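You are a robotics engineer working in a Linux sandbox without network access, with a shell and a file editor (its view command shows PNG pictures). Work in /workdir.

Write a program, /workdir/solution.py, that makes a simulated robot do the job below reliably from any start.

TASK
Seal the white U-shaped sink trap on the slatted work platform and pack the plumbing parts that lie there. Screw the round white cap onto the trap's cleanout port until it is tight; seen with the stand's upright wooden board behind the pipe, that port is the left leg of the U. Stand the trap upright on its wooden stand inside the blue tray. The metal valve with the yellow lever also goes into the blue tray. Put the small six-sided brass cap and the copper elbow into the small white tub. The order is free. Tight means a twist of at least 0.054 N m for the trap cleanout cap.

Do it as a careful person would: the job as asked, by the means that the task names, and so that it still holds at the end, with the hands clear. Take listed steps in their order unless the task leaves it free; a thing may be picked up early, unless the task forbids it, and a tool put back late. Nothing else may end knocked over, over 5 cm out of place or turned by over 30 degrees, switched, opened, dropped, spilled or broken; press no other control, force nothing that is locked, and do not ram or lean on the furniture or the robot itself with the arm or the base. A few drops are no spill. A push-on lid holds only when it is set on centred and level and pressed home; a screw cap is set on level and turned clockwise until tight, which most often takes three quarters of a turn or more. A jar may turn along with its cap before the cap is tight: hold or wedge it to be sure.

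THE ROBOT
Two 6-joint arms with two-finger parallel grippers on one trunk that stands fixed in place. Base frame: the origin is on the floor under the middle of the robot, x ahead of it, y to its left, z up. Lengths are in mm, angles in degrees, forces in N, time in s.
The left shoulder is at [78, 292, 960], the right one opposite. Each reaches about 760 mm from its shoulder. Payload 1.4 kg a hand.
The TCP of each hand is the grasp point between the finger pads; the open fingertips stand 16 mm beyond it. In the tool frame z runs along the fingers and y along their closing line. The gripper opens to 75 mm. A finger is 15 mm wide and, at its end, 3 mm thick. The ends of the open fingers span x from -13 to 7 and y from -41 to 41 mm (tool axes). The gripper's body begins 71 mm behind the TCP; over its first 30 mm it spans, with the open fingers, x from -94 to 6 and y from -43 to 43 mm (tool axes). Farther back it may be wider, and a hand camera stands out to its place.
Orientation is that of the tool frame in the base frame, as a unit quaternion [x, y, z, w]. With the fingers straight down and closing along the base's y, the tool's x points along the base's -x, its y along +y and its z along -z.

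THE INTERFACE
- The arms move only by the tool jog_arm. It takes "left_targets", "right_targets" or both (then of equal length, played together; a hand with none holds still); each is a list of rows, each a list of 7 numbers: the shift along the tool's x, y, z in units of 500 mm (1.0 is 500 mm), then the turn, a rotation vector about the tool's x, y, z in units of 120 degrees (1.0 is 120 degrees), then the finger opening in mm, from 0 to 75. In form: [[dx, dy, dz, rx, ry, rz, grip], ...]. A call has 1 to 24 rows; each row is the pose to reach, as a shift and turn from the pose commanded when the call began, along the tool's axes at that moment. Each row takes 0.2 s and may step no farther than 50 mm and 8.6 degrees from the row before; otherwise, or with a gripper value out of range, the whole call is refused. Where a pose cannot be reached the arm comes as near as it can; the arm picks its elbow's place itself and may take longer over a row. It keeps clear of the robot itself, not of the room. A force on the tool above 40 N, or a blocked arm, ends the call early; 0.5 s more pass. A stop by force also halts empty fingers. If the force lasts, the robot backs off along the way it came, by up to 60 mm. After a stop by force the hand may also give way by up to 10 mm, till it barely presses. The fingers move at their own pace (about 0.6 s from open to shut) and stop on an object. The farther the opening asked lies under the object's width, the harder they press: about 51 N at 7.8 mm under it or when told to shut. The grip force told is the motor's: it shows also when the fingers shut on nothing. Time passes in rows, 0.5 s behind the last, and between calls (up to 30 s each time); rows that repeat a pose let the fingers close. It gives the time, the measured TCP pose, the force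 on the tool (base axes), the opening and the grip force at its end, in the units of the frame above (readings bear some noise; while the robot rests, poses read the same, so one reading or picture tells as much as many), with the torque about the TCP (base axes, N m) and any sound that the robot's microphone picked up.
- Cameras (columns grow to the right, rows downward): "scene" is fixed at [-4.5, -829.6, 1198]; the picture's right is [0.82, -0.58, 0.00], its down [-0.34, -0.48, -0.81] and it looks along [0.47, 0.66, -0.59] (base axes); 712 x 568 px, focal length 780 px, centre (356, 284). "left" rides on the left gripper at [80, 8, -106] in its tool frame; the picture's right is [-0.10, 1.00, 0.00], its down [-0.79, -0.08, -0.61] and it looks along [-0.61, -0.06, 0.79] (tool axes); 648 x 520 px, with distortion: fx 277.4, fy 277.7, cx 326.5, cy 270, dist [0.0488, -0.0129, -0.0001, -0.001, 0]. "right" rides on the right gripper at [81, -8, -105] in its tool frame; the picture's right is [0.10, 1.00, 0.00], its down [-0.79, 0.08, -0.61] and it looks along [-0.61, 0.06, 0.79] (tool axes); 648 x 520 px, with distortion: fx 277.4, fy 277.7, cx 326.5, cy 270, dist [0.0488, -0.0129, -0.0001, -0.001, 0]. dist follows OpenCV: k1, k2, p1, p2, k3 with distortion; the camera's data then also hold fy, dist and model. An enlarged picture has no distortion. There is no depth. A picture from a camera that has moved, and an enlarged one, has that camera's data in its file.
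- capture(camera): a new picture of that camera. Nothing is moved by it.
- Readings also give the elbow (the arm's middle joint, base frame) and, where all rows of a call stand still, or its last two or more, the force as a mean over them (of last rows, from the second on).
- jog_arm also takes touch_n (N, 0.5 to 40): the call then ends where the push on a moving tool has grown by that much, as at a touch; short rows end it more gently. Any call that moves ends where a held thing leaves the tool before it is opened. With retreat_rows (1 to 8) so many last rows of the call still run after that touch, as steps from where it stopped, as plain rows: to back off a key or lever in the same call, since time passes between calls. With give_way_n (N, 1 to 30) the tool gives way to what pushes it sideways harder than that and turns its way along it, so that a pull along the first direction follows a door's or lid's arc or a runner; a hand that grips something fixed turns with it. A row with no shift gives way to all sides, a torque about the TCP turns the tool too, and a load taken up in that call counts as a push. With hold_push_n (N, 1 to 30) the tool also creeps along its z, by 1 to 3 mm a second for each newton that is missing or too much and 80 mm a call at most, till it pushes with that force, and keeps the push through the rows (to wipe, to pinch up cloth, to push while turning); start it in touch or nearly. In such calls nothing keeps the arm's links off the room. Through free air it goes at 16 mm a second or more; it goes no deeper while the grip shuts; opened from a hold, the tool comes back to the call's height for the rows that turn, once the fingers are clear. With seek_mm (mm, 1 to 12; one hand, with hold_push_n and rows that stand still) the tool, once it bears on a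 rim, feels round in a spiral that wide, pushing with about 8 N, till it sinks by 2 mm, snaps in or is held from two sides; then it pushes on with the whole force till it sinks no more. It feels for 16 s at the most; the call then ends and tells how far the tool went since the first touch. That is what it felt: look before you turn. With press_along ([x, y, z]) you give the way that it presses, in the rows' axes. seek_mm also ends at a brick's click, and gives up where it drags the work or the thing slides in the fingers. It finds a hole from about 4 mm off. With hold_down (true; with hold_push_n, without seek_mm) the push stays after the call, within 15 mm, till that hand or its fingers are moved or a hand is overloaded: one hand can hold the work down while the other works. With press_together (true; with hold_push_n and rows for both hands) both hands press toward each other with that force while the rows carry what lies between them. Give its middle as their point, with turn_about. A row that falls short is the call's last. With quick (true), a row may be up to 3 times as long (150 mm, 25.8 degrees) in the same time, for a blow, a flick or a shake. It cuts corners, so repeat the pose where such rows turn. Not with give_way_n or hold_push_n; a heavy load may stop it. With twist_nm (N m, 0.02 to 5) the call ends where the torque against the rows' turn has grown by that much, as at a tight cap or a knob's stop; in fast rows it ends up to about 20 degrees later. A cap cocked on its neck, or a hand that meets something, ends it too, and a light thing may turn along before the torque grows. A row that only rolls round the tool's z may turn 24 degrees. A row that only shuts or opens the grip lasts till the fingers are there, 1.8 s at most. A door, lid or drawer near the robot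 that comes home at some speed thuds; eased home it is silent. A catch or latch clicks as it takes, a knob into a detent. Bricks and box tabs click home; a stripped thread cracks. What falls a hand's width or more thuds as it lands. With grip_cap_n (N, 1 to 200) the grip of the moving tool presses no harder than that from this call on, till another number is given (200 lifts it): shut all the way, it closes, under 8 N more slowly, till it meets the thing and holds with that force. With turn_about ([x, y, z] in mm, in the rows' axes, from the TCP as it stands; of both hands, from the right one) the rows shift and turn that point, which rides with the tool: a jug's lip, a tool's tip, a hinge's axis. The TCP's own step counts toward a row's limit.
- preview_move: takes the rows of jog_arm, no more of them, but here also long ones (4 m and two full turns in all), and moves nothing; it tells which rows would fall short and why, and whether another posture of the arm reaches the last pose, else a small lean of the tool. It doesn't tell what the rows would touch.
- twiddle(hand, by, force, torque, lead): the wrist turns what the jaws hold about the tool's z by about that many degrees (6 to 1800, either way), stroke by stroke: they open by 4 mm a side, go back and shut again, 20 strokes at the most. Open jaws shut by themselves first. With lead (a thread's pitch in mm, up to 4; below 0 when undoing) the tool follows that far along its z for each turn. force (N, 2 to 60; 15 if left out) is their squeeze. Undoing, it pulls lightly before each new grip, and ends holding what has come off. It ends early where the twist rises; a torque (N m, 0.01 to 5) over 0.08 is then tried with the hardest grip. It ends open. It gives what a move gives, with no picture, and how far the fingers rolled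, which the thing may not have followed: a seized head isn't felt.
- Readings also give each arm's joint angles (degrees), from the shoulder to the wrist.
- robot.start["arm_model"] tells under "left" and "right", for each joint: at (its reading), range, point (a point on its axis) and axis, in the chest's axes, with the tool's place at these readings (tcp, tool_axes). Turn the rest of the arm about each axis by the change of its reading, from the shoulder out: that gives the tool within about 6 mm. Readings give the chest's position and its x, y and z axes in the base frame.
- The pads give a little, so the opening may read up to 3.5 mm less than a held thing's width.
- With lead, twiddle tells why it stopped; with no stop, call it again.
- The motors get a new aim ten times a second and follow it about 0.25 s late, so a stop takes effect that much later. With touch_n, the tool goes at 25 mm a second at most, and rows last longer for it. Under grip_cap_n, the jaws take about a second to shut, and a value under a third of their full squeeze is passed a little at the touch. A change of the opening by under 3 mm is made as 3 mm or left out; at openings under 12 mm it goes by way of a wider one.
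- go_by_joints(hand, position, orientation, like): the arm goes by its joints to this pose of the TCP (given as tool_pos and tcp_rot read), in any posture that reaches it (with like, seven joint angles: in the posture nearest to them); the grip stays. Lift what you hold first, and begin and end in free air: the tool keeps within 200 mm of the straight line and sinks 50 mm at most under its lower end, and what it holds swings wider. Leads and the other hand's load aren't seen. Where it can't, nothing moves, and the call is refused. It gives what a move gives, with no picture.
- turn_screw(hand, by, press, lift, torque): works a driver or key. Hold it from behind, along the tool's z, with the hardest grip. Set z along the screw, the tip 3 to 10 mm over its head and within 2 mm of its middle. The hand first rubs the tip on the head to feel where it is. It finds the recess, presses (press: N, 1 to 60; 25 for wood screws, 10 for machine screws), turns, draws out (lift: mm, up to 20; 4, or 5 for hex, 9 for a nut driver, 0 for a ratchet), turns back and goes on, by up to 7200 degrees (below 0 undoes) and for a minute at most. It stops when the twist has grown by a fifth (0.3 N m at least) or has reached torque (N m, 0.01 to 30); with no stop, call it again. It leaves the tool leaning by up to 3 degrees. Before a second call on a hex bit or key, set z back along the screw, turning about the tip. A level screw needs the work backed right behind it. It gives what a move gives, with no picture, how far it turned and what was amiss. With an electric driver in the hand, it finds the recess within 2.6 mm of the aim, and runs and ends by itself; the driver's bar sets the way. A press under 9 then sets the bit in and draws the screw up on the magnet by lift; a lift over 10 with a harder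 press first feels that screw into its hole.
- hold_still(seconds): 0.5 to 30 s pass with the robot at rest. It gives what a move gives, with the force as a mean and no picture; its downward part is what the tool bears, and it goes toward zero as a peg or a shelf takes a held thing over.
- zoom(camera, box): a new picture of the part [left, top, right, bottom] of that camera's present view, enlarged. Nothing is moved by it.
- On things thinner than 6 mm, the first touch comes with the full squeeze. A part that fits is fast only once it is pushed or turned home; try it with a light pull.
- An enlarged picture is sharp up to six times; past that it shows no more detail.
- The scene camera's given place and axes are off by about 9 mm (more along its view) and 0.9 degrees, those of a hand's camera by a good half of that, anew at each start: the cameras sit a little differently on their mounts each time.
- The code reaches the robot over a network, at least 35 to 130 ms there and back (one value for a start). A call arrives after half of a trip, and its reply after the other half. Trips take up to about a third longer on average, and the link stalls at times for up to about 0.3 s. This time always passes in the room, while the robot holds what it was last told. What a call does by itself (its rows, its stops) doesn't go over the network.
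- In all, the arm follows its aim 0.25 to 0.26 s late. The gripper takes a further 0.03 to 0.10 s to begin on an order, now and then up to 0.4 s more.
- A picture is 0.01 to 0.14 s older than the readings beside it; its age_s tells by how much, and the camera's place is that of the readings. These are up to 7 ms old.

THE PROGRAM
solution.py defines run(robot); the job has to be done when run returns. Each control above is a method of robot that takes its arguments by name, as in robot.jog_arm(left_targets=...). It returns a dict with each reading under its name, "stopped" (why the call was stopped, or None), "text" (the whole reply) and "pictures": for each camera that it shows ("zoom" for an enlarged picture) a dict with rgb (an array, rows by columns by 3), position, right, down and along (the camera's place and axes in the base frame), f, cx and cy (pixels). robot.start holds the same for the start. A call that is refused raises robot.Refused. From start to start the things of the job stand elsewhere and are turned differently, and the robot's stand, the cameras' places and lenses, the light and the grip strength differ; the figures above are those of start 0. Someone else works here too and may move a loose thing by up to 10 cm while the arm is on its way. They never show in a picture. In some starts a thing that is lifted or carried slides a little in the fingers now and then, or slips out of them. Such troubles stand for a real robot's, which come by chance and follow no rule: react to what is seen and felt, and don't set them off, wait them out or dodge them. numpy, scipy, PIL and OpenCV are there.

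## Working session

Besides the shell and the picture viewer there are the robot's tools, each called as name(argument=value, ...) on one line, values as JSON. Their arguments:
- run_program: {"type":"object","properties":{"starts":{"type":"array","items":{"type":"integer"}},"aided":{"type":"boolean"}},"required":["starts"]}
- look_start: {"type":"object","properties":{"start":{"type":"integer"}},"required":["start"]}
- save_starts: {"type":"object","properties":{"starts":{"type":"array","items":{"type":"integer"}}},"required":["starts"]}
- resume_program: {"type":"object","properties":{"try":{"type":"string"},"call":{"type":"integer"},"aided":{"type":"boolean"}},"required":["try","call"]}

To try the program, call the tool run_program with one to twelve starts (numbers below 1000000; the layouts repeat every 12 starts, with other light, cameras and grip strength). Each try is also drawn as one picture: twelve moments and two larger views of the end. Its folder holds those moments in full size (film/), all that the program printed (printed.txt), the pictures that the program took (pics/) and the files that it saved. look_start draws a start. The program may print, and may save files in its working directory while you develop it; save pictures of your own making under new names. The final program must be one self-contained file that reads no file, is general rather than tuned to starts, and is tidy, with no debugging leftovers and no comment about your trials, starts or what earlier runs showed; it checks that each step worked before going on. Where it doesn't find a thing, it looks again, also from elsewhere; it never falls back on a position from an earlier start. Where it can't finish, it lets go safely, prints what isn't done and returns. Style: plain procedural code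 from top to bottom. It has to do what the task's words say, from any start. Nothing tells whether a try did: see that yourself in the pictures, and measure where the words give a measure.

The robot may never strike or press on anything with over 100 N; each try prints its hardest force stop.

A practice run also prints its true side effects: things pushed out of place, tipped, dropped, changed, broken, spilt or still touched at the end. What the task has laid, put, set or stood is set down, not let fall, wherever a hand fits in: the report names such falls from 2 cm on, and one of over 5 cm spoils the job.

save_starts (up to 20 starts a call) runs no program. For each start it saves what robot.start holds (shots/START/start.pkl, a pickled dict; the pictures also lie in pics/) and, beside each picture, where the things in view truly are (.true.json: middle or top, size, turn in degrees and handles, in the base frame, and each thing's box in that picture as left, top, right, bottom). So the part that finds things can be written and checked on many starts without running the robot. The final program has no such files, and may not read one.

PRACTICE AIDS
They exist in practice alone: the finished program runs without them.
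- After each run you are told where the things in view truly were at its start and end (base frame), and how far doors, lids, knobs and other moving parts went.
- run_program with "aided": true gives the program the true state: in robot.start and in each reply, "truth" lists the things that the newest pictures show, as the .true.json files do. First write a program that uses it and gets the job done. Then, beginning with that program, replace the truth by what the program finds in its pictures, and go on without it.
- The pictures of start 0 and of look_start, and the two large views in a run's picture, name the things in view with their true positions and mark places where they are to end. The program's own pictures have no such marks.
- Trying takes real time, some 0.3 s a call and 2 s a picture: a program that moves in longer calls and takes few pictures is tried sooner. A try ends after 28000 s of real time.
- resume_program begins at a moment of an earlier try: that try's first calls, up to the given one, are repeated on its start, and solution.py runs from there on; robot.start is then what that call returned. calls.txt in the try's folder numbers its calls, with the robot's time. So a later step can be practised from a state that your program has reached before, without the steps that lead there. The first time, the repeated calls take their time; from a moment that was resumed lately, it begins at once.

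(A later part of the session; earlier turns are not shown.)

```bash
cd /workdir; cat src/a_geometry.py; cat src/c_arm.py
```

```text
"""Cap the sink trap and pack the plumbing parts.

Poses are 4x4 matrices in the platform's frame: the origin is in the middle of its
top, x runs across the slats away from the robot, z is up. Units are mm and degrees.
Every hand picture is matched to the slats, which corrects the arm's own readings.
"""
from functools import cache

import cv2
import numpy as np
from numpy.linalg import inv, norm
from scipy.spatial import ConvexHull
from scipy.spatial.transform import Rotation

SIDE = {"left": 1, "right": -1}
ARMS = {}        # hand -> calibration and present state
THINGS = {}      # name -> pose where it was last seen
CHECKED = set()  # things whose pose a later picture has borne out
UPSET = set()    # things that were gripped but not set down, and so may have fallen over
SCREWING = {}    # the cap's pose on the trap, how far it is turned, and whether it is tight


class Trouble(Exception):
    """A step did not work."""


# ---------------------------------------------------------------- geometry

def shift(x, y, z):
    offset = np.stack(np.broadcast_arrays(x, y, z), -1)
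    pose = np.tile(np.eye(4), offset.shape[:-1] + (1, 1))
    pose[..., :3, 3] = offset
    return pose


def turn(axis, degrees):
    angle = np.radians(degrees)
    i, j = ("xyz".index(axis) + 1) % 3, ("xyz".index(axis) + 2) % 3
    pose = np.tile(np.eye(4), np.shape(angle) + (1, 1))
    pose[..., i, i] = pose[..., j, j] = np.cos(angle)
    pose[..., j, i], pose[..., i, j] = np.sin(angle), -np.sin(angle)
    return pose


def motion(vector):
    """Pose of a shift and a rotation vector."""
    vector = np.asarray(vector, float)
    pose = shift(vector[..., 0], vector[..., 1], vector[..., 2])
    pose[..., :3, :3] = Rotation.from_rotvec(vector[..., 3:6], degrees=True).as_matrix()
    return pose


def between(first, second):
    """Shift and rotation vector from one pose to another, in the axes of the first."""
    step = inv(first) @ second
    spin = Rotation.from_matrix(step[..., :3, :3]).as_rotvec(degrees=True)
    return np.concatenate([step[..., :3, 3], spin], -1)


def apply(pose, points):
    return points @ np.swapaxes(pose[..., :3, :3], -1, -2) + pose[..., None, :3, 3]


def yaw_of(pose):
    return np.degrees(np.arctan2(pose[1, 0], pose[0, 0]))


def upright(pose, z):
    """The pose made level and set to this height."""
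    return shift(pose[0, 3], pose[1, 3], z) @ turn("z", yaw_of(pose))


def grid(*axes):
    """All combinations of the given values, one flat array for each axis."""
    return [values.ravel() for values in np.meshgrid(*axes, indexing="ij")]


def unit(vectors):
    return vectors / np.maximum(norm(vectors, axis=-1, keepdims=True), 1e-9)


def ramp(value, low, high):
    return np.clip((value - low) / (high - low), 0, 1)


# ---------------------------------------------------------------- shapes

def box(x, y, z):
    return np.stack(grid(x, y, z), -1).astype(float)


def prism(sides, radius, z, x=0, phase=0):
    angle, height = grid(np.radians(phase + 360 * np.arange(sides) / sides), z)
    return np.stack([x + radius * np.cos(angle), radius * np.sin(angle), height], -1)


def rounded_box(half_x, half_y, radius, z):
    corners = prism(16, radius, z, phase=11.25)
    return corners + np.sign(corners) * [half_x - radius, half_y - radius, 0]


def laid(points, z):
    """An upright shape laid along x with its axis at height z."""
    return points[:, [2, 0, 1]] + [0, 0, z]


def bend(radius, bore, angles):
    """Convex pieces of a pipe that curves round the z axis."""
    ring = prism(16, bore, [0], x=radius)[:, [0, 2, 1]]
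    rings = apply(turn("z", angles), ring)
    return [np.vstack(pair) for pair in zip(rings, rings[1:])]


def inside(planes, points, margin):
    return (points @ planes[:, :3].T + planes[:, 3] < margin).all(-1)


def make_shape(parts, spacing, **facts):
    """Edge samples and bounding planes of a list of (convex part, colour)."""
    hulls = [ConvexHull(corners) for corners, _ in parts]
    planes = [np.unique(hull.equations.round(4), axis=0) for hull in hulls]
    points, directions, faces, joined = [], [], [], []
    for hull, (corners, colour) in zip(hulls, parts):
        first = len(points)
        for face, corner in zip(*grid(range(len(hull.simplices)), range(3))):
            pair = hull.equations[[face, hull.neighbors[face, corner]]]
            if face < hull.neighbors[face, corner] and pair[0, :3] @ pair[1, :3] < 0.9999:
                start, end = corners[np.delete(hull.simplices[face], corner)]
                count = max(1, round(norm(end - start) / spacing))
                points += [start + (end - start) * (k + 0.5) / count for k in range(count)]
                directions += [unit(end - start)] * count
                faces += [pair] * count
        seams = np.zeros(len(points) - first, bool)
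        for other, (other_corners, other_colour) in zip(planes, parts):
            if other_corners is not corners and other_colour == colour:
                seams |= inside(other, np.array(points[first:]), 0.2)
        joined += list(seams)
    keep = ~np.array(joined)
    return dict(parts=parts, planes=planes, points=np.array(points)[keep],
                directions=np.array(directions)[keep], faces=np.array(faces)[keep], **facts)


def hidden(shape, eye, points):
    """Which points lie behind a part of the shape, seen from the eye."""
    behind = np.zeros(len(points), bool)
    for planes in shape["planes"]:
        near = points @ planes[:, :3].T + planes[:, 3] + 0.4
        far = planes[:, :3] @ eye + planes[:, 3] + 0.4
        crossing = near / np.where(abs(near - far) < 1e-9, 1e-9, near - far)
        enter = np.where(near > far, crossing, 0).max(1).clip(0)
        behind |= enter < np.where(near <= far, crossing, 1).min(1)
    return behind


def outline(shape, eye):
    """Points and directions of the silhouette and the sharp edges seen from the eye."""
    faces = shape["faces"]
    facing = faces[..., :3] @ eye + faces[..., 3] > 0
    sharp = (faces[:, 0, :3] * faces[:, 1, :3]).sum(-1) < 0.45
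    chosen = np.flatnonzero((facing[:, 0] != facing[:, 1]) | (facing.all(1) & sharp))
    chosen = chosen[~hidden(shape, eye, shape["points"][chosen])]
    return shape["points"][chosen], shape["directions"][chosen]


def container_shape(half_x, half_y, height, wall, colour, spacing):
    parts = [(rounded_box(half_x, half_y, 6, (0, height)), colour),
             (rounded_box(half_x - wall, half_y - wall, 3, (height - 0.2, height + 0.05)), "hollow")]
    return make_shape(parts, spacing, colour=colour, band=(3, height - 3), repeat=180,
                      room=(half_x - wall, half_y - wall))


def trap_shape(cap=None):
    """The trap on its stand; cap is the pose of the white cap on it, if it is on."""
    parts = [(box((-77.5, 62.5), (-50, 50), (0, 10)), "wood"),
             (box((-37, 77.5), (22.5, 32.5), (10, 84)), "wood")]
    for x, socket in ((PORT_X, (90, PORT_Z)), (47.5, (95, 120))):
        parts += [(prism(24, 21, socket, x), "white"),
                  (prism(24, 18.8, (socket[1] - 0.2, socket[1] + 0.05), x), "hollow"),
                  (prism(16, 19, (57, socket[0]), x), "white"),
                  (box((x - 23, x + 23), (-22.5, 22.5), (67, 75)), "clamp")]
    for piece in bend(27.5, 19, np.arange(180, 361, 30)):
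        parts.append((piece[:, [0, 2, 1]] + [20, 0, 57], "white"))
    if cap is not None:
        parts.append((apply(cap, CAP), "white"))
    return make_shape(parts, 4, colour="white", band=(96, 118), repeat=360)


def valve_shape(roll=0):
    """The valve with its lever up, or rolled over till the lever rests on the ground."""
    ball = np.vstack([prism(16, 17.5 * np.sqrt(1 - k * k), [23.5 * k]) for k in np.linspace(-0.75, 0.75, 7)])
    parts = [(laid(prism(6, 15.7, (17.5 * end, 42.5 * end), phase=30), 17.8), "yellow") for end in (-1, 1)]
    parts += [(laid(prism(16, 8.5, (42.3 * end, 42.55 * end)), 17.8), "hollow") for end in (-1, 1)]
    parts += [(laid(ball, 17.8), "steel"), (prism(12, 8, (30, 46)), "steel"), (prism(6, 5.8, (46, 52)), "steel"),
              (rounded_box(14, 8.6, 4, (48, 53)) + [28, 0, 0], "yellow")]
    rolled = shift(0, 0, 17.8) @ turn("x", roll) @ shift(0, 0, -17.8)
    parts = [(apply(rolled, corners), colour) for corners, colour in parts]
    return make_shape(parts, 2.5, colour="yellow", band=(14, 26), repeat=360)


def brass_shape(lying=False):
    if lying:
        return make_shape([(laid(prism(6, 14.7, (-10, 10), phase=30), 13), "yellow")], 2, colour="yellow",
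                          band=(8, 18), repeat=180)
    return make_shape([(prism(6, 14.7, (0, 20), phase=30), "yellow")], 2, colour="yellow", band=(2, 18), repeat=60)


def elbow_shape():
    socket = laid(prism(16, 12.5, (-24, -11.2)), 12.5) + [0, 11.2, 0]
    neck = laid(prism(16, 11.9, (-11.2, -3.8)), 12.5) + [0, 11.2, 0]
    pieces = [socket, socket[:, [1, 0, 2]], neck, neck[:, [1, 0, 2]]]
    pieces += [piece + [-3.8, -3.8, 12.5] for piece in bend(15, 11.9, np.arange(0, 91, 30))]
    return make_shape([(piece, "copper") for piece in pieces], 2.5, colour="copper", band=(10, 15), repeat=360)


PORT_X, PORT_Z = -7.5, 130  # mouth of the cleanout port on the trap
FLOOR = 3                   # height of the containers' floors
CAP = prism(8, 27, (0, 18))
SHAPES = {
    "tray": container_shape(119.5, 79.5, 60, 4, "blue", 6),
    "tub": container_shape(49.5, 39.5, 50, 3, "white", 4),
    "trap": trap_shape(),
    "valve": valve_shape(),
    "elbow": elbow_shape(),
    "white cap": make_shape([(CAP, "white")], 2.5, colour="white", band=(2, 16), repeat=45),
    "brass cap": brass_shape(),
}
SLATS, SLAT_HALF, PLATFORM_HALF = 48.6 * np.arange(-3, 4), 18.8, (165, 500)

# One finger in the tool's axes, y counted from its pad.
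FINGER_OUTLINE = np.array([[7.7, 21.9, -51.5], [7, 6.4, -12.9], [6.5, 1.9, 14.6], [4.6, 0, 16], [-5.7, 0, 15.9],
                           [-18.1, -0.2, 0.6], [-32, 0.7, -15.5], [-49.2, 1.6, -36.4]])
FINGER = [np.vstack([box((-5.7, 6.5), (0, 2), [16]), box((-30, 7), (0, 6.4), [-13])]),
          np.vstack([box((-30, 7), (0, 6.4), [-13]), box((-62, 8), (0, 22), [-51]), box((-72, 8), (0, 23), [-62])]),
          box((-94, 8), (0, 23), (-71, -62))]


def gripper_parts(opening):
    fingers = [(part + [0, opening / 2, 0]) * [1, side, 1] for part in FINGER for side in (-1, 1)]
    return fingers + [box((-94, 10), (-43, 43), (-115, -66))]


@cache
def hand_points(opening):
    """Points on the edges of the gripper, the wrist, and the camera with its stalk."""
    camera = apply(shift(87, 0, -115) @ turn("y", -38), box((-13, 13), (-21, 21), (-13, 13)))
    parts = gripper_parts(opening) + [camera, box((0, 80), (-14, 14), (-131, -119)), prism(6, 36, (-240, -115), -44)]
    return make_shape([(part, "black") for part in parts], 8)["points"]


# ---------------------------------------------------------------- kinematics

JOINT_LOW = np.array([-110, -86, 17, -86.5, -86, -116.5])
JOINT_HIGH = np.array([110, 116, 168, 86.5, 86, 116.5])
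TRUNK = 158  # the forearm's end and a raised camera have to stay this far ahead of the arm's base

# An arm's calibration: pose of its base, joint offsets, sag under gravity, and present play.
CALIBRATION_GUESS = np.r_[np.zeros(12), 0, 0, 0, 0.8, 0.3, 0, np.zeros(6)]
CALIBRATION_SPREAD = np.r_[80, 15, 15, 1.2, 1.2, 2.5, 0.1, 2, 2, 2.5, 2, 2, 0.01, 0.5, 0.5, 0.5, 0.3, 0.01,
                           0.05, 0.12, 0.15, 0.25, 0.25, 0.3]


def chain(joints):
    """Pose of the TCP relative to the arm's base."""
    yaw, shoulder, elbow, pitch, swing, roll = np.moveaxis(joints, -1, 0)
    return (turn("z", yaw) @ shift(20, 0, 0) @ turn("y", shoulder - 90) @ shift(264, 0, 0) @ turn("y", elbow)
            @ shift(245, 0, 60) @ turn("y", pitch) @ shift(74, 0, 0) @ turn("z", swing) @ turn("y", 90)
            @ turn("z", roll) @ shift(44, 0, 166.3))


def unchain(pose):
    """Joint angles for a pose relative to the arm's base; NaN beyond the arm's length."""
    wrist = pose @ [-44, 0, -166.3, 1]
    yaw = np.degrees(np.arctan2(wrist[..., 1], wrist[..., 0]))
    axes = turn("z", -yaw) @ pose
    swing = np.arcsin(np.clip(axes[..., 1, 2], -1, 1))
    dip = np.arctan2(-axes[..., 2, 2], axes[..., 0, 2])
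    roll = np.arctan2(axes[..., 1, 0], axes[..., 1, 1])
    out = np.hypot(wrist[..., 0], wrist[..., 1]) - 20 - 74 * np.cos(dip)
    up = wrist[..., 2] + 74 * np.sin(dip)
    forearm = np.hypot(245, 60)
    cosine = (out ** 2 + up ** 2 - 264 ** 2 - forearm ** 2) / (2 * 264 * forearm)
    fold = np.arccos(np.where(abs(cosine) <= 1, cosine, np.nan))
    rise = np.arctan2(up, out) + np.arctan2(forearm * np.sin(fold), 264 + forearm * cosine)
    elbow = fold + np.arctan2(60, 245)
    return np.degrees(np.stack([np.radians(yaw), np.pi / 2 - rise, elbow, dip + rise - elbow, swing, roll], -1))


def joint_error(joints, calibration):
    """True joint angles less the read ones."""
    _, shoulder, elbow, pitch, swing, _ = np.moveaxis(np.radians(joints), -1, 0)
    load = np.sin(np.stack([0 * swing, shoulder, shoulder + elbow, shoulder + elbow + pitch, -swing, 0 * swing], -1))
    return calibration[..., 6:12] + calibration[..., 12:18] * load + calibration[..., 18:]


def true_pose(joints, calibration):
    return motion(calibration[..., :6]) @ chain(joints + joint_error(joints, calibration))


def tool_pose(hand):
    return true_pose(ARMS[hand]["joints"], ARMS[hand]["calibration"])


def joints_for(hand, pose):
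    """The readings at which the TCP truly has this pose."""
    calibration = ARMS[hand]["calibration"]
    joints = unchain(inv(motion(calibration[:6])) @ pose)
    return joints - joint_error(joints - joint_error(joints, calibration), calibration)


def slack(joints):
    """Degrees left to the nearest joint limit, or to the trunk; negative where the pose cannot be reached."""
    yaw, shoulder, elbow = np.moveaxis(np.radians(joints[..., :3]), -1, 0)
    ahead = np.cos(yaw) * (20 + 264 * np.sin(shoulder) + 245 * np.sin(shoulder + elbow) - 60 * np.cos(shoulder + elbow))
    limits = np.minimum(joints - JOINT_LOW, JOINT_HIGH - joints).min(-1)
    return np.nan_to_num(np.minimum(limits, (ahead - TRUNK) / 2), nan=-99)


def pointing(position, yaw, tilt=0):
    """Tool pose with the fingers down, their tips swung out toward yaw by tilt."""
    return shift(*position) @ turn("z", yaw) @ turn("y", 180 - np.asarray(tilt, float))


# ---------------------------------------------------------------- moving the arms

FRICTION_LAG = np.array([0.2, 0.8, 0.3, 0.3, 0.35, 0.3])  # how far each joint trails
STIFFNESS = np.array([80, 80, 80, 10, 10, 10])            # of the joints, in N m per radian
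EMPTY = 15                                                # fingers that shut farther than this hold nothing
PLATFORM_GUESS = np.array([500, 0, 500])                  # in the base frame, where the search begins


def arm_base(hand):
    return shift(60, 300 * SIDE[hand], 960)


def read_arms(reply):
    for hand, side in SIDE.items():
        angles = reply[hand + "_joint angles"]
        joints = np.array([-side * angles[0], angles[1], angles[3], angles[4],
                           side * (angles[5] - 90), -side * angles[6]])
        pose = chain(joints)
        pose[:3, 3] = reply[hand + "_tool_pos"] - arm_base(hand)[:3, 3]
        finer = unchain(pose)
        ARMS[hand].update(joints=finer if abs(finer - joints).max() < 0.3 else joints, opening=reply[hand + "_opening"])


def set_up(start):
    THINGS.clear()
    CHECKED.clear()
    UPSET.clear()
    for name, postures in POSTURES.items():
        SHAPES[name], GRASPS[name] = postures[0]
    for hand in SIDE:
        calibration = CALIBRATION_GUESS.copy()
        calibration[:3] = arm_base(hand)[:3, 3] - PLATFORM_GUESS
        ARMS[hand] = dict(calibration=calibration, doubt=np.diag(CALIBRATION_SPREAD ** 2), aligned=False, grip=75,
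                          command=None, heading=np.ones(6), load=0, held=None, woods=[])
    read_arms(start)
    for hand, arm in ARMS.items():
        picture = start["pictures"][hand]
        camera = shift(*picture["position"])
        axes = np.array([picture["right"], picture["down"], picture["along"]], float).T
        camera[:3, :3] = Rotation.from_matrix(axes).as_matrix()
        arm["mount"] = inv(arm_base(hand) @ chain(arm["joints"])) @ camera


def jump(robot, hand, joints):
    """Go by the robot's own joint motion, which also makes the commanded pose known."""
    pose = arm_base(hand) @ chain(joints)
    read_arms(robot.go_by_joints(hand=hand, position=pose[:3, 3].tolist(),
                                 orientation=Rotation.from_matrix(pose[:3, :3]).as_quat().tolist()))
    ARMS[hand]["command"] = joints


def row_lengths(joints, pace, spin):
    steps = between(chain(joints[:-1]), chain(joints[1:]))
    return np.maximum(norm(steps[:, :3], axis=1) / pace, norm(steps[:, 3:], axis=1) / spin)


def send(robot, hand, commands):
    """Play joint commands as rows of jog_arm; returns why they ended early, if they did."""
    arm, fell_short = ARMS[hand], False
    if arm["command"] is None:
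        jump(robot, hand, arm["joints"])
    corners = np.vstack([arm["command"], commands])
    commands = np.vstack([np.linspace(a, b, int(length) + 2)[1:]
                          for a, b, length in zip(corners, corners[1:], row_lengths(corners, 45, 8))])
    for first in range(0, len(commands), 24):
        part = commands[first:first + 24]
        rows = between(chain(arm["command"]), chain(part)) / np.repeat([500, 120], 3)
        reply = robot.jog_arm(**{hand + "_targets": np.c_[rows, [arm["grip"]] * len(rows)].tolist()})
        read_arms(reply)
        arm["command"] = part[-1]
        fell_short |= "out of reach" in reply["text"]
        if reply["stopped"] or abs(arm["joints"] - part[-1]).max() > 6:
            arm["command"] = None
            return reply["stopped"] or "it stays far from its command"
    if fell_short:
        arm["command"] = None


def sag(joints):
    """Degrees by which the joints give way to each newton that hangs on the TCP."""
    levers = np.degrees(chain(joints + 0.01 * np.eye(6))[:, 2, 3] - chain(joints)[2, 3]) / 10
    return np.degrees(levers / STIFFNESS)


def follow(robot, hand, path, pace=30):
    """Move through joint readings, leading each joint by what friction and load make it trail."""
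    arm = ARMS[hand]
    corners = np.vstack([arm["joints"], path])
    fine = np.vstack([corners[0]] + [np.linspace(a, b, 5)[1:] for a, b in zip(corners, corners[1:])])
    unfolding = abs(np.diff(fine[:, 2])) * ramp(fine[1:, 2], 55, 35)  # done fast, it swings a stretched arm
    travelled = np.r_[0, np.cumsum(np.maximum(row_lengths(fine, pace, 6), 12 * unfolding / pace) + 1e-6)]
    share = np.linspace(0, 1, int(1.4 * travelled[-1]) + 4)[1:]
    share = np.sin(np.pi / 2 * share) ** 1.5
    commands, anchor = [], arm["joints"]
    for joints in np.stack([np.interp(share * travelled[-1], travelled, angles) for angles in fine.T], -1):
        moving = abs(joints - anchor) > 0.04
        arm["heading"] = np.where(moving, np.sign(joints - anchor), arm["heading"])
        anchor = np.where(moving, joints, anchor)
        commands.append(joints + arm["heading"] * FRICTION_LAG + arm["load"] * sag(joints))
    stop = send(robot, hand, commands)
    if arm["held"] and arm["opening"] < EMPTY:
        raise Trouble(f"the {arm['held']} has slipped out")
    if stop:
        raise Trouble(f"the {hand} arm is held up ({stop})")


def straight(start, end):
    """Poses along the straight way from one pose to another."""
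    step = between(start, end)
    count = int(max(norm(step[:3]) / 10, norm(step[3:]) / 4)) + 1
    return start @ motion(np.linspace(0, 1, count + 1)[1:, None] * step)


def move(robot, hand, pose, pace, free=True):
    """Move the TCP straight to a pose; where it is free of all touch, correct till it is there."""
    for _ in range(5 if free else 1):
        path = joints_for(hand, straight(tool_pose(hand), pose))
        if slack(path).min() < -1:
            raise Trouble(f"the {hand} arm cannot reach")
        follow(robot, hand, path, pace)
        miss = between(tool_pose(hand), pose)
        if norm(miss[:3]) + 1.5 * norm(miss[3:]) < 3:
            break


def set_grip(robot, hand, opening):
    arm = ARMS[hand]
    arm["grip"] = float(np.clip(opening, 0, 75))
    send(robot, hand, [arm["joints"] if arm["command"] is None else arm["command"]] * 3)
```

```bash
cd /workdir; cat src/b_vision.py; head -80 runs/050_start127/notes.txt
```

```text
# ---------------------------------------------------------------- pictures

def sample(image, pixels):
    flat = pixels.reshape(-1, 2).astype(np.float32)
    table = np.zeros((len(flat) // 512 + 1, 512, 2), np.float32)
    table.reshape(-1, 2)[:len(flat)] = flat
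    values = cv2.remap(image, table, None, cv2.INTER_LINEAR).reshape(-1, *image.shape[2:])
    return values[:len(flat)].reshape(pixels.shape[:-1] + image.shape[2:])


def project(view, pose, points):
    """Pixels of points whose frame has this pose in the camera's axes."""
    local = apply(pose, points)
    return local[..., :2] / np.maximum(local[..., 2:], 5) * view["focal"] + view["centre"]


def paint(image, view, pose, parts, value, rim=0):
    """Fill the silhouettes of convex parts."""
    for corners in parts:
        if apply(pose, corners)[:, 2].min() > 5:
            hull = cv2.convexHull(project(view, pose, corners).round().astype(np.int32))
            cv2.fillConvexPoly(image, hull, value)
            if rim:
                cv2.polylines(image, [hull], True, value, 2 * rim)


def make_view(picture):
    """The undistorted picture with the images that edges are sought in."""
    focal = np.array([picture["f"], picture.get("fy", picture["f"])])
    centre = np.array([picture["cx"], picture["cy"]])
    lens = np.array([[focal[0], 0, centre[0]], [0, focal[1], centre[1]], [0, 0, 1]])
    distortion = np.array(picture.get("dist", np.zeros(5)), float)
    rgb = np.asarray(picture["rgb"], np.float32)
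    valid = cv2.undistort(np.ones(rgb.shape[:2], np.float32), lens, distortion)
    rgb = cv2.GaussianBlur(cv2.undistort(rgb, lens, distortion), (0, 0), 0.6)
    warmth = rgb[..., 0] - 0.7 * rgb[..., 2]
    return dict(focal=focal, centre=centre, tone=np.log(rgb + 4), dark=-np.log(rgb.mean(2) + 10),
                warmth=warmth / max(np.percentile(warmth, 90), 10),
                clear=cv2.erode(valid, np.ones((7, 7), np.uint8), borderValue=0).round())


def contrast(image, pixels, normals, gap=0.8):
    """Step across an edge: signed in a grey image, its size in a colour image."""
    step = sample(image, pixels - gap * normals) - sample(image, pixels + gap * normals)
    return step if image.ndim == 2 else norm(step, axis=-1)


def edge_pixels(view, pose, points, directions):
    pixels = project(view, pose, points)
    along = unit(project(view, pose, points + 0.1 * directions) - pixels)
    return pixels, along[..., ::-1] * [-1, 1]


def nearest_edges(image, pixels, normals, reach, faint):
    """How far along each normal the picture's edge lies, and whether there is one."""
    steps = np.linspace(-1, 1, 25)
    strength = contrast(image, pixels[:, None] + (reach[:, None] * steps)[..., None] * normals[:, None],
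                        normals[:, None])
    rows = np.arange(len(pixels))
    peak = (strength[:, 1:-1] >= strength[:, :-2]) & (strength[:, 1:-1] > strength[:, 2:])
    merit = np.minimum(strength, 3 * faint + 0.2 * strength) * np.exp(-steps ** 2)
    best = np.where(peak, merit[:, 1:-1], -9).argmax(1) + 1
    before, top, after = (strength[rows, best + k] for k in (-1, 0, 1))
    fine = np.clip(0.5 * (before - after) / np.minimum(before - 2 * top + after, -1e-6), -1, 1)
    return reach * (steps[best] + fine / 12), peak.any(1) & (top > faint)


def fit_edges(view, image, faint, model, placing, state, prior, reaches, noise):
    """Adjust a state till the model's edges lie on the picture's.

    placing(state) is the model's pose in the camera's axes, model(pose) its edges, and prior the
    expected state with its information matrix. Returns the state, its information, and the offset
    in pixels of each edge point in view (9 where no edge is found).
    """
    expected, information = prior
    known, offsets = information, np.zeros(0)
    for reach in reaches:
        pose = placing(state)
        points, directions = model(pose)
        pixels, normals = edge_pixels(view, pose, points, directions)
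        seen = sample(view["clear"], pixels) > 0.99
        if seen.sum() < 8:
            return state, information, np.zeros(0)
        points, pixels, normals = points[seen], pixels[seen], normals[seen]
        reach = np.clip(reach * view["focal"][0] / apply(pose, points)[:, 2], 2.5, 24)
        offsets, found = nearest_edges(image, pixels, normals, reach, faint)
        targets = pixels + offsets[:, None] * normals
        for _ in range(3):
            probes = state + np.vstack([0 * state, 1e-3 * np.eye(len(state))])
            misses = ((project(view, placing(probes), points) - targets) * normals).sum(-1)
            slopes = (misses[1:] - misses[0]) / 1e-3
            weighted = slopes * found / (noise * (1 + (misses[0] / (0.35 * reach)) ** 2)) ** 2
            known = weighted @ slopes.T + information
            state = state - np.linalg.solve(known, weighted @ misses[0] + information @ (state - expected))
        offsets = np.where(found, abs(misses[0]), 9)
    return state, known, offsets


def prior_of(expected, spread):
    return np.asarray(expected, float), np.diag(1 / np.square(spread))


# ---------------------------------------------------------------- calibration

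def finger_edges(opening):
    points, directions = [], []
    for side in (-1, 1):
        corners = ((FINGER_OUTLINE + [0, opening / 2, 0]) * [1, side, 1])[::side]
        for start, end in zip(corners, corners[1:]):
            for share in np.linspace(0.15, 0.85, int(norm(end - start) / 3) + 1):
                points.append(start + share * (end - start))
                directions.append(unit(end - start))
    return np.array(points), np.array(directions)


def calibrate_mount(hand, view):
    """Find where the camera sits on the gripper from the outline of the open fingers."""
    arm = ARMS[hand]
    edges = finger_edges(arm["opening"])
    sideways = np.arange(-15, 15.1, 1.5)
    shifts = np.stack(grid(sideways, sideways, np.arange(-36, 36.1, 3), [0], [0], [0]), -1)

    def placing(state):
        return motion(state) @ inv(arm["mount"])

    normals = edge_pixels(view, placing(np.zeros(6)), *edges)[1]
    merit = np.clip(contrast(view["dark"], project(view, placing(shifts), edges[0]), normals, 2.5), -0.5, 0.5)
    state, _, offsets = fit_edges(view, view["dark"], 0.1, lambda pose: edges, placing, shifts[merit.mean(1).argmax()],
                                  prior_of(np.zeros(6), [4, 4, 10, 0.35, 0.35, 0.35]), (2, 1.5, 1, 1), 0.7)
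    if (offsets < 0.7).sum() < 0.6 * len(edges[0]):
        raise Trouble(f"the {hand} fingers are not recognised in their picture")
    arm["mount"] = inv(placing(state))


def slat_edges(eye):
    """The slats' long edges that show well from the eye, directed so that the wood lies on the same side of each."""
    slat, side, angle = grid(SLATS, (-1, 1), np.radians(np.arange(-70, 70.1, 1.25)))
    x = slat + side * SLAT_HALF
    y = eye[1] + np.hypot(x - eye[0], eye[2]) * np.tan(angle)
    near = side * (eye[0] - x) > 0  # a rounded edge shows lower on the camera's side
    keep = (abs(y) < PLATFORM_HALF[1] - 5) & (abs(x - eye[0]) < 3.2 * eye[2]) & ~(near & (abs(x) > SLATS[-1]))
    return np.stack([x, y, -1.0 - near], -1)[keep], np.outer(side, [0, 1, 0])[keep]


def search_platform(view, camera):
    """Rough camera pose over the slats, for a camera known to some degrees and a platform somewhere ahead."""
    slopes = np.stack([cv2.Sobel(view["warmth"], cv2.CV_32F, *order) for order in ((1, 0), (0, 1))], -1)
    size = norm(slopes, axis=-1) * view["clear"]
    rows, columns = np.nonzero(size > np.percentile(size, 90))
    pixels, across = np.stack([columns, rows], -1)[::4], unit(slopes[rows, columns])[::4]
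    rays, beside, ahead = (np.c_[(p - view["centre"]) / view["focal"], np.ones(len(p))] @ camera[:3, :3].T
                           for p in (pixels, pixels + across[:, ::-1] * [-1, 1], pixels + across))
    planes = unit(np.cross(rays, beside))
    useful = (abs(planes[:, 1]) < 0.2) & (unit(rays)[:, 2] < -0.3)
    rays, rising = rays[useful], np.sign(((ahead - rays) * planes).sum(-1) * planes[:, 0])[useful]
    slat, side = grid(SLATS, (-1, 1))
    comb = np.exp(-0.5 * ((np.arange(-200, 201, 2)[:, None] - slat - side * SLAT_HALF) / 2.5) ** 2) @ -side
    tilts = np.arange(-7, 7.1, 1.75)
    best = -np.inf, camera
    for spin in motion(np.stack(grid([0], [0], [0], tilts, tilts, np.arange(-7, 7.1, 0.875)), -1)):
        x = camera[0, 3] - camera[2, 3] * (rays @ spin[0, :3]) / (rays @ spin[2, :3])
        votes = np.correlate(np.bincount(np.clip(x / 2 + 176.5, 0, 352).astype(int), rising, 353)[1:-1], comb)
        if votes.max() > best[0]:
            place = camera[:3, 3] - [2 * votes.argmax() - 150, 0, 0]
            best = votes.max(), shift(*place) @ spin @ shift(*-camera[:3, 3]) @ camera
    return best[1]


def platform_middle(view, camera):
    """The x and y of the middle of the slats, for a camera that may be out by whole slats and along them."""
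    xs, ys = (SLATS[1] - SLATS[0]) * np.arange(-5, 6), np.arange(-800, 801, 4)
    slat, y, side = grid(xs, ys, (-1, 1))
    pixels, normals = edge_pixels(view, inv(camera), np.stack([slat + side * SLAT_HALF, y, 0 * y - 1], -1),
                                  np.outer(side, [0, 1, 0]))
    steps = np.clip(contrast(view["warmth"], pixels, normals, 1.2), -0.1, 0.1) - 0.015
    votes = (steps * sample(view["clear"], pixels)).reshape(len(xs), len(ys), 2).sum(-1)
    votes = cv2.blur(votes, (PLATFORM_HALF[1] // 2 + 1, len(SLATS)), borderType=cv2.BORDER_CONSTANT)
    i, j = np.unravel_index(votes.argmax(), votes.shape)
    return xs[i], ys[j]


def align(hand, view):
    """Match the picture to the slats, update the arm's calibration and set the view's camera pose."""
    arm, bare = ARMS[hand], dict(view, clear=view["clear"].copy())
    expected, doubt = arm["calibration"].copy(), arm["doubt"].copy()
    expected[18:] = doubt[18:] = doubt[:, 18:] = 0
    doubt[18:, 18:] = np.diag(CALIBRATION_SPREAD[18:] ** 2)
    doubt[:3, :3] += np.diag([0.1, 1, 0.1])

    def placing(state):
        return inv(true_pose(arm["joints"], state) @ arm["mount"])

    def fit(state, reaches=(14, 8, 4, 3)):
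        state, known, offsets = fit_edges(bare, view["warmth"], 0.08, lambda pose: slat_edges(inv(pose)[:3, 3]),
                                          placing, state, (expected, inv(doubt)), reaches, 3)
        matched = (offsets < 0.8).sum()
        return state, known, matched * (matched > max(40, 0.45 * (offsets < 9).sum()))

    camera = inv(placing(expected))
    if arm["aligned"]:
        for name in THINGS.keys() - {arm["held"]}:
            paint(bare["clear"], view, inv(camera) @ THINGS[name], corners_of(name), 0, 2)
        draws = np.random.default_rng(0).normal(size=(1000, len(expected))) * np.linspace(0, 1.5, 1000)[:, None]
        guesses = expected + draws @ np.linalg.cholesky(doubt).T
        points, directions = slat_edges(camera[:3, 3])
        pixels, normals = edge_pixels(view, inv(camera), points, directions)
        seen = np.flatnonzero(sample(bare["clear"], pixels) > 0.99)[::3]
        steps = contrast(view["warmth"], project(view, placing(guesses), points[seen]), normals[seen], 1.5)
        best = guesses[steps.clip(-0.2, 0.2).sum(1).argmax()]
        state, known, matched = max(fit(expected), fit(best, (4, 3, 2, 2)), key=lambda result: result[2])
    else:
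        rough = search_platform(view, camera) @ inv(camera) @ motion(expected[:6])
        state, known, matched = fit(np.r_[between(np.eye(4), rough), expected[6:]])
        if matched:
            state[:2] -= platform_middle(view, inv(placing(state)))
            expected[1] = state[1]
            state, known, matched = fit(state)
    if matched:
        arm.update(calibration=state, doubt=inv(known), aligned=True)
    view.update(aligned=bool(matched), camera=tool_pose(hand) @ arm["mount"])


# ---------------------------------------------------------------- finding things

RARITY = dict(white=0, blue=0.7, yellow=1, copper=1)  # how surely a colour belongs to a thing


def add_colours(hand, view):
    """How much each pixel looks like each material (0 to 1), judged against the platform's wood."""
    tint = view["tone"] - view["tone"][..., 1:2] * np.float32([1, 0, 1])
    slat, x, y = grid(SLATS, (-10, 0, 10), np.arange(-490, 491, 4))
    pixels = project(view, inv(view["camera"]), np.stack([slat + x, y, 0 * y], -1))
    wood, woods = sample(tint, pixels[sample(view["clear"], pixels) > 0.99]), ARMS[hand]["woods"]
    if len(wood) and view["aligned"]:
        woods.append(np.median(wood[np.argsort(wood[:, 0] - wood[:, 2])[len(wood) // 4:]], axis=0))
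    if woods:
        usual, leeway = np.median(woods, axis=0), np.float32([0.03, 0.3, 0.03])
        tint -= np.clip(woods[-1], usual - leeway, usual + leeway)
    red, green, blue = cv2.split(cv2.GaussianBlur(tint, (0, 0), 0.8))
    cool = (blue - red) / 2
    view["colours"] = dict(
        white=ramp(cool, 0.05, 0.11) * ramp(cool, 0.33, 0.26) * ramp(green, -1.1, -0.7),
        blue=ramp(cool, 0.22, 0.34) * ramp(green, -2, -1.6),
        yellow=ramp(-blue - red, 0.04, 0.16) * ramp(-blue, 0.06, 0.16),
        copper=ramp(red + 0.4 * blue, 0.03, 0.09) * ramp(green, -1.6, -1.1))


def corners_of(name):
    return [corners for corners, _ in SHAPES[name]["parts"]]


def add_edge_maps(view):
    """For each of eight level directions, how much an edge of that direction lies near each pixel."""
    right, down = (cv2.Sobel(view["tone"], cv2.CV_32F, *order, scale=0.25) for order in ((1, 0), (0, 1)))
    xx, xy, yy = (cv2.GaussianBlur(product.sum(2), (0, 0), 0.7) for product in (right ** 2, right * down, down ** 2))
    angle = 0.5 * np.arctan2(2 * xy, xx - yy)
    rows, columns = np.indices(angle.shape)
    offset = (columns - view["centre"][0]) * np.cos(angle) + (rows - view["centre"][1]) * np.sin(angle)
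    planes = np.stack([np.cos(angle), np.sin(angle), -offset / view["focal"][0]], -1) @ view["camera"][:3, :3].T
    heading = np.arctan2(planes[..., 0], -planes[..., 1])
    strength = ramp(np.sqrt(np.hypot(xx - yy, 2 * xy)), 0.05, 0.16) * (1 - 0.5 * np.sin(heading) ** 60)
    width = 2 * int(np.clip(2.7 * view["focal"][0] / view["camera"][2, 3], 1, 4)) + 1
    spread = cv2.getStructuringElement(cv2.MORPH_ELLIPSE, (width, width))
    maps = [cv2.dilate((strength * np.cos(heading - k * np.pi / 8) ** 8).astype(np.float32), spread) for k in range(8)]
    view["edge maps"] = np.stack(maps, -1)


def candidates(view, name, count, area):
    """Upright poses within an area (x range, y range) that best match the picture's edges and colours."""
    shape, cell = SHAPES[name], 3
    points, directions = outline(shape, np.array([1.0, 1, 5000]))
    keep = np.flatnonzero(abs(directions[:, 2]) < 0.5)
    keep = keep[::len(keep) // 80 + 1]
    points, directions = points[keep], directions[keep]
    heights, level = np.unique(5 * np.round(points[:, 2] / 5), return_inverse=True)
    radius = norm(points[:, :2], axis=1).max() + 8
    pad = int(radius / cell) + 2
    xs, ys = (np.arange(low - pad * cell, high + pad * cell, cell) for low, high in area)

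    def layer(image, z):
        pixels = project(view, inv(view["camera"]), np.stack(grid(xs, ys, [z]), -1))
        clear = sample(view["clear"], pixels)[:, None]
        values = sample(image, pixels).reshape(len(pixels), -1) * clear + 0.4 * (1 - clear)
        return values.T.reshape(-1, len(xs), len(ys))

    colour = np.min([layer(view["colours"][shape["colour"]], z) for z in shape["band"]], axis=0)
    layers = np.vstack([layer(view["edge maps"], z) for z in heights] + [colour])
    windows = np.lib.stride_tricks.sliding_window_view((250 * layers).astype(np.uint8),
                                                       (len(xs) - 2 * pad, len(ys) - 2 * pad), (1, 2))
    spots = np.stack(grid(*[np.linspace(-radius, radius, 13)] * 2, [np.mean(shape["band"])]), -1)
    spots = spots[norm(spots[:, :2], axis=1) <= radius]
    coloured = [planes for planes, part in zip(shape["planes"], shape["parts"]) if part[1] == shape["colour"]]
    body, near = (np.any([inside(planes, spots, margin) for planes in coloured], axis=0) for margin in (-1, 2))
    weights = body / body.sum() - RARITY[shape["colour"]] * ~near / (~near).sum()
    spots, weights = spots[weights != 0], weights[weights != 0].astype(np.float32)
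    yaws = np.linspace(0, shape["repeat"], int(shape["repeat"] * radius / 380) + 1, endpoint=False)
    merits = []
    for yaw in yaws:
        i, j = (apply(turn("z", yaw), points)[:, :2] / cell + pad).round().astype(int).T
        heading = np.round((np.degrees(np.arctan2(directions[:, 1], directions[:, 0])) + yaw) / 22.5).astype(int)
        edges = windows[8 * level + heading % 8, i, j].sum(0, dtype=np.uint16) / len(i)
        i, j = (apply(turn("z", yaw), spots)[:, :2] / cell + pad).round().astype(int).T
        tint = np.tensordot(weights, windows[-1, i, j], 1) * (0.25 + RARITY[shape["colour"]])
        merits.append((edges + tint) / 250)
    merits, poses = np.array(merits), []
    while len(poses) < count and merits.max() > 0.6:
        k, i, j = np.unravel_index(merits.argmax(), merits.shape)
        poses.append(shift(xs[i + pad], ys[j + pad], 0) @ turn("z", yaws[k]))
        alike = abs((yaws - yaws[k] + shape["repeat"] / 2) % shape["repeat"] - shape["repeat"] / 2) <= 25
        merits[alike, max(i - 3, 0):i + 4, max(j - 3, 0):j + 4] = 0
    return poses


def fit_thing(view, name, pose, spread, reaches, frame=None):
    """Fit a thing's pose, letting it move by about spread in the given frame (its own by default).

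    Returns the pose, how well the picture bears it out (0 to 1), and the share of it that is in view.
    """
    shape = SHAPES[name]
    frame = pose if frame is None else frame

    def placing(state):
        return inv(view["camera"]) @ frame @ motion(state) @ inv(frame) @ pose

    def model(local):
        return outline(shape, inv(local)[:3, 3])

    likeness, rarity = view["colours"][shape["colour"]], RARITY[shape["colour"]]
    image = np.dstack([view["tone"] * (1 - 0.5 * rarity), likeness * (0.1 + 0.4 * rarity)])
    local = placing(fit_edges(view, image, 0.06, model, placing, np.zeros(6), prior_of(np.zeros(6), spread),
                              reaches, 1.5)[0])
    pixels, normals = edge_pixels(view, local, *model(local))
    seen = sample(view["clear"], pixels) > 0.99
    area = np.zeros_like(view["clear"])
    for corners, colour in sorted(shape["parts"], key=lambda part: -norm(apply(local, part[0]).mean(0))):
        if colour != "hollow":
            paint(area, view, local, [corners], int(colour == shape["colour"]))
    if seen.sum() < 8 or not (area * view["clear"]).any():
        return pose, 0, 0
    pixels, normals = pixels[seen], normals[seen]
    across = np.max([contrast(image, pixels + step * normals, normals) for step in (-0.8, 0, 0.8)], axis=0)
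    along = contrast(image, pixels, normals[:, ::-1] * [-1, 1])
    edges = ramp(across, 0.03, 0.12) * ramp(along / (across + 0.01), 0.65, 0.3)
    width = 2 * int(5 * view["focal"][0] / norm(local[:3, 3])) + 3
    ring = cv2.dilate(area, np.ones((width, width), np.uint8)) - area
    within, around = (np.average(likeness, weights=part * view["clear"] + 1e-9) for part in (area, ring))
    return view["camera"] @ local, edges.mean() * ramp(within - rarity * around, 0, 0.5 + 0.4 * rarity), seen.mean()

[6 7s] look r (-95,-287,247;164)   | tray=1.10(93,-222,-0;-0) trap=1.03(-90,-35,0;-106) tub=0.88(168,-497,0;153) white?=0.75(-72,-2,0;-1)
[8 14s] look r (-89,-98,252;-169)   | tray=1.00 trap=1.01 white=0.99(-83,97,0;-2) elbow=0.88(-67,302,0;-29) brass=0.94(-42,199,0;5)
[15 26s] look l (-78,335,249;175)   | white?=0.81(-85,55,-0;-3) valve?=0.60(85,136,0;-81) elbow=1.22(-68,252,0;-35) brass=1.07(-43,149,0;10)
[17 30s] look l (-125,160,252;149)   | trap=1.01(-90,-82,0;-105) white?=0.81(-87,59,0;36) valve=1.23(108,132,-0;-116) elbow=0.94 brass=1.06
[20 42s] look r (-140,-131,200;150)  trap | tray=1.13 trap=0.97(-89,-35,0;-106) white=0.77
[22 48s] look r (-82,-396,198;90)  tub | tub?=0.57(160,-477,-0;146)
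[24 51s] look r (-84,-497,198;120)  tub | tub?=0.60(163,-571,0;158)
[26 56s] look r (-31,-397,201;60)  tub | tray=0.83 tub?=0.70(241,-402,0;177)
[29 65s] look r (-105,-40,198;-160)   | tray=1.04 trap=1.02 tub=1.01(78,427,-0;31) white=1.00 valve?=0.73(-20,180,-0;-24) elbow?=0.85(-67,303,0;-30) brass=0.96(-42,198,-0;10)
[31 69s] look r (-41,81,202;-150)  valve | white=1.06 valve=1.07(110,179,-1;-119) elbow=0.88(-67,301,0;-30) brass=1.07
[33 73s] look r (-118,202,199;-150)  elbow | tub=0.98 white=1.06 valve=1.04 elbow=0.98(-68,300,0;-33) brass=1.04
[33 73s] TAKE elbow left w 25 tilt 34 cost 268 -> tub
[39 96s] look l (-82,321,75;148)  elbow | trap?=0.56 tub=0.92(81,378,-1;32) valve=0.90(106,134,-1;-125) elbow=0.88(-68,254,-0;-40) brass=1.09(-44,154,0;8)
[41 99s] look l (-77,276,75;140)  elbow | trap?=0.57 tub=1.05 valve=0.88 elbow=1.15(-69,254,0;-35) brass=1.13
[44 106s] held 23.6 [1. 0. 0.]
[48 114s] look l (71,379,103;-150)  tub | tub=0.87(78,384,1;28)
[48 114s] place (97,385,20;28) (18,-6,19;0)
[51 120s] LET GO elbow (94,383,15;28) 23.6
[56 130s] look l (-8,433,198;-120)  elbow | tub=0.94 elbow=1.54(95,387,0;30)
[56 130s] TAKE brass cap left w 26 tilt 27 cost 161 -> tub
[60 139s] look l (-46,153,77;-173)  brass cap | tub=0.86 white=1.08(-83,52,-1;0) valve=0.97 brass=1.09(-42,151,-0;9)
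[63 144s] held 25.2 [-0.1  0.  -0.1]
[66 150s] look l (45,370,106;-150)  tub | tub=0.96(76,382,1;31) elbow=1.06
[66 150s] place (51,374,20;31) (-25,6,19;-0)
[69 157s] LET GO brass cap (48,375,18;30) 24.8
[75 169s] look l (-1,476,199;-60)  brass cap | tub=0.85 elbow=1.39 brass=0.91(51,373,0;31)
[75 169s] TAKE valve left w 50 tilt 60 cost 476 -> None
[80 194s] look l (95,122,109;151)  valve | tray?=0.52(157,-305,-2;103) valve=1.28(111,131,-1;-121)
[83 201s] held 48.8 [1.6 0.  0. ]
[88 210s] look l (-116,139,77;112)   | trap=0.68
[88 210s] place (-97,140,0;-158) (-97,140,0;-158)
[90 214s] LET GO valve (-97,139,0;-158) 48.8
[95 223s] look l (-97,138,200;150)  valve | trap=0.99(-89,-81,-0;-106) tub?=0.51 white=0.98 valve=1.30(-97,140,-1;-157)
[98 235s] look r (-8,-222,200;90)  tray | tray=1.09(93,-221,0;-1)
[98 235s] TAKE valve right w 27 tilt 34 cost 137 -> tray
[103 258s] look r (-73,150,78;-158)  valve | tub=0.92(77,424,-0;26) white=1.07(-84,97,-0;0) valve?=0.66(-96,186,-2;21)
[103 258s] PRINT Trouble: the valve is not where it was
[106 264s] look r (-147,188,200;-150)  valve | tub=0.77 white=1.09 valve=1.21(-96,185,-0;-158)
[109 273s] look r (-8,-218,199;90)  tray | tray=1.08(94,-226,-1;-1)
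[109 273s] TAKE valve right w 35 tilt 27 cost 149 -> tray
[114 296s] look r (-100,184,79;-158)  valve | tub?=0.31 white=1.06 valve=1.23(-96,186,-1;-158)
[117 303s] held 33.2 [ 1.1  0.  -0.1]
[121 312s] look r (22,-196,109;-135)  tray | tray=0.97(92,-223,0;-1) trap=0.94(-90,-33,1;-106)
[121 312s] place (26,-192,19;-136) (-66,31,19;-135)
[124 320s] LET GO valve (24,-191,19;-135) 33.2
[130 329s] look r (24,-192,199;-150)  valve | tray=0.91 trap=0.98 valve=0.93(14,-190,0;-131)
[130 329s] TAKE white cap left w 50 tilt 34 cost 15 -> trap
[136 345s] look l (-85,102,74;112)  white cap | trap?=0.58(-55,-60,2;-16) white?=0.60(-85,58,0;-0)
[136 345s] PRINT Trouble: the white cap is not where it was
[139 352s] look l (-90,21,198;150)  trap | tray=0.93(90,-264,1;179) trap=0.98(-90,-81,-0;-106) white=1.08(-83,52,-0;0)
[141 355s] look l (-85,52,198;150)  white cap | trap=0.99 white=1.02(-83,54,-0;-0) valve?=0.55
[141 355s] TAKE white cap right w 50 tilt 20 cost 11 -> trap
[147 372s] look r (-86,54,76;-158)  white cap | white=1.01(-84,95,0;1)
[149 375s] look r (-88,95,73;-157)  white cap | tub?=0.39 white=1.02(-84,96,0;0)
[153 382s] held 49.0 [ 0.3 -2.8  0.7]
[157 389s] look r (-93,-73,184;164)  trap | tray=0.98(92,-226,0;0) trap=1.00(-89,-40,0;-107)
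[159 392s] look r (-93,-34,183;163)  trap | tray=1.02 trap=0.99(-89,-38,-0;-106) valve=0.90
[159 392s] place (-87,-32,142;-84) (-8,0,142;23)
[162 395s] look r (-93,-32,173;164)   | tray=1.06 trap=0.98 valve=0.94
[162 395s]    offset [ 1.1 -1.2 24.3] turned 0 trap (-89,-40,0;-106) hold [ 1.3 -0.1 18.9]
[164 397s] look r (-93,-31,166;164)   | tray=1.05 trap=0.97 valve=0.86
[164 397s]    offset [-0.  -0.6 17.6] turned 0 trap (-89,-40,0;-106) hold [ 1.3 -0.1 18.9]
[166 399s] look r (-93,-31,161;164)   | tray=1.07 trap=0.97 valve=0.87
[166 399s]    offset [-0.6 -1.3 13.1] turned 0 trap (-89,-41,0;-106) hold [ 1.3 -0.1 18.9]
[168 401s] look r (-93,-34,155;164)   | tray=1.09 trap=0.97 valve=0.84
[168 401s]    offset [ 0.  -0.   6.8] turned 0 trap (-90,-42,0;-102) hold [ 1.3 -0.1 18.9]
[170 404s] look r (-91,-35,155;168)   | tray=1.06 trap=0.95 valve=0.84
[170 404s]    offset [-0.   0.7  6.7] turned 0 trap (-88,-43,0;-101) hold [ 1.3 -0.1 18.9]
[172 407s] look r (-92,-33,155;148)   | tray=1.09 trap=0.96 valve=0.64
[172 407s]    offset [-0.3 -0.8  6.4] turned 0 trap (-88,-43,0;-101) hold [ 1.3 -0.1 18.9]
[174 411s] look r (-87,-31,155;88)   | tray=0.86 trap=0.96
[174 411s]    offset [0.5 0.1 6.3] turned 20 trap (-89,-43,0;-101) hold [ 1.3 -0.1 18.9]
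[174 411s] LET GO white cap (-87,-36,136;-160) 49.0
[177 417s] TAKE trap right w 50 tilt 0 cost 0 -> None
[182 431s] look r (-87,-37,206;-48)  trap | trap=0.98(-89,-39,0;-101)
[185 438s] held 49.2 [-0.  0.  0.]
[187 442s] look r (-87,-33,150;-106)   | trap=0.91
[187 442s]    offset [-1.   0.4  3.6] turned 80 trap (-89,-41,0;-100) hold [ 0.  0. 16.]
[189 446s] look r (-86,-35,148;-167)   | tray=0.91 trap=1.00 valve=0.76
[189 446s]    offset [-0.6  1.   2. ] turned 140 trap (-89,-42,0;-100) hold [ 0.  0. 16.]
```

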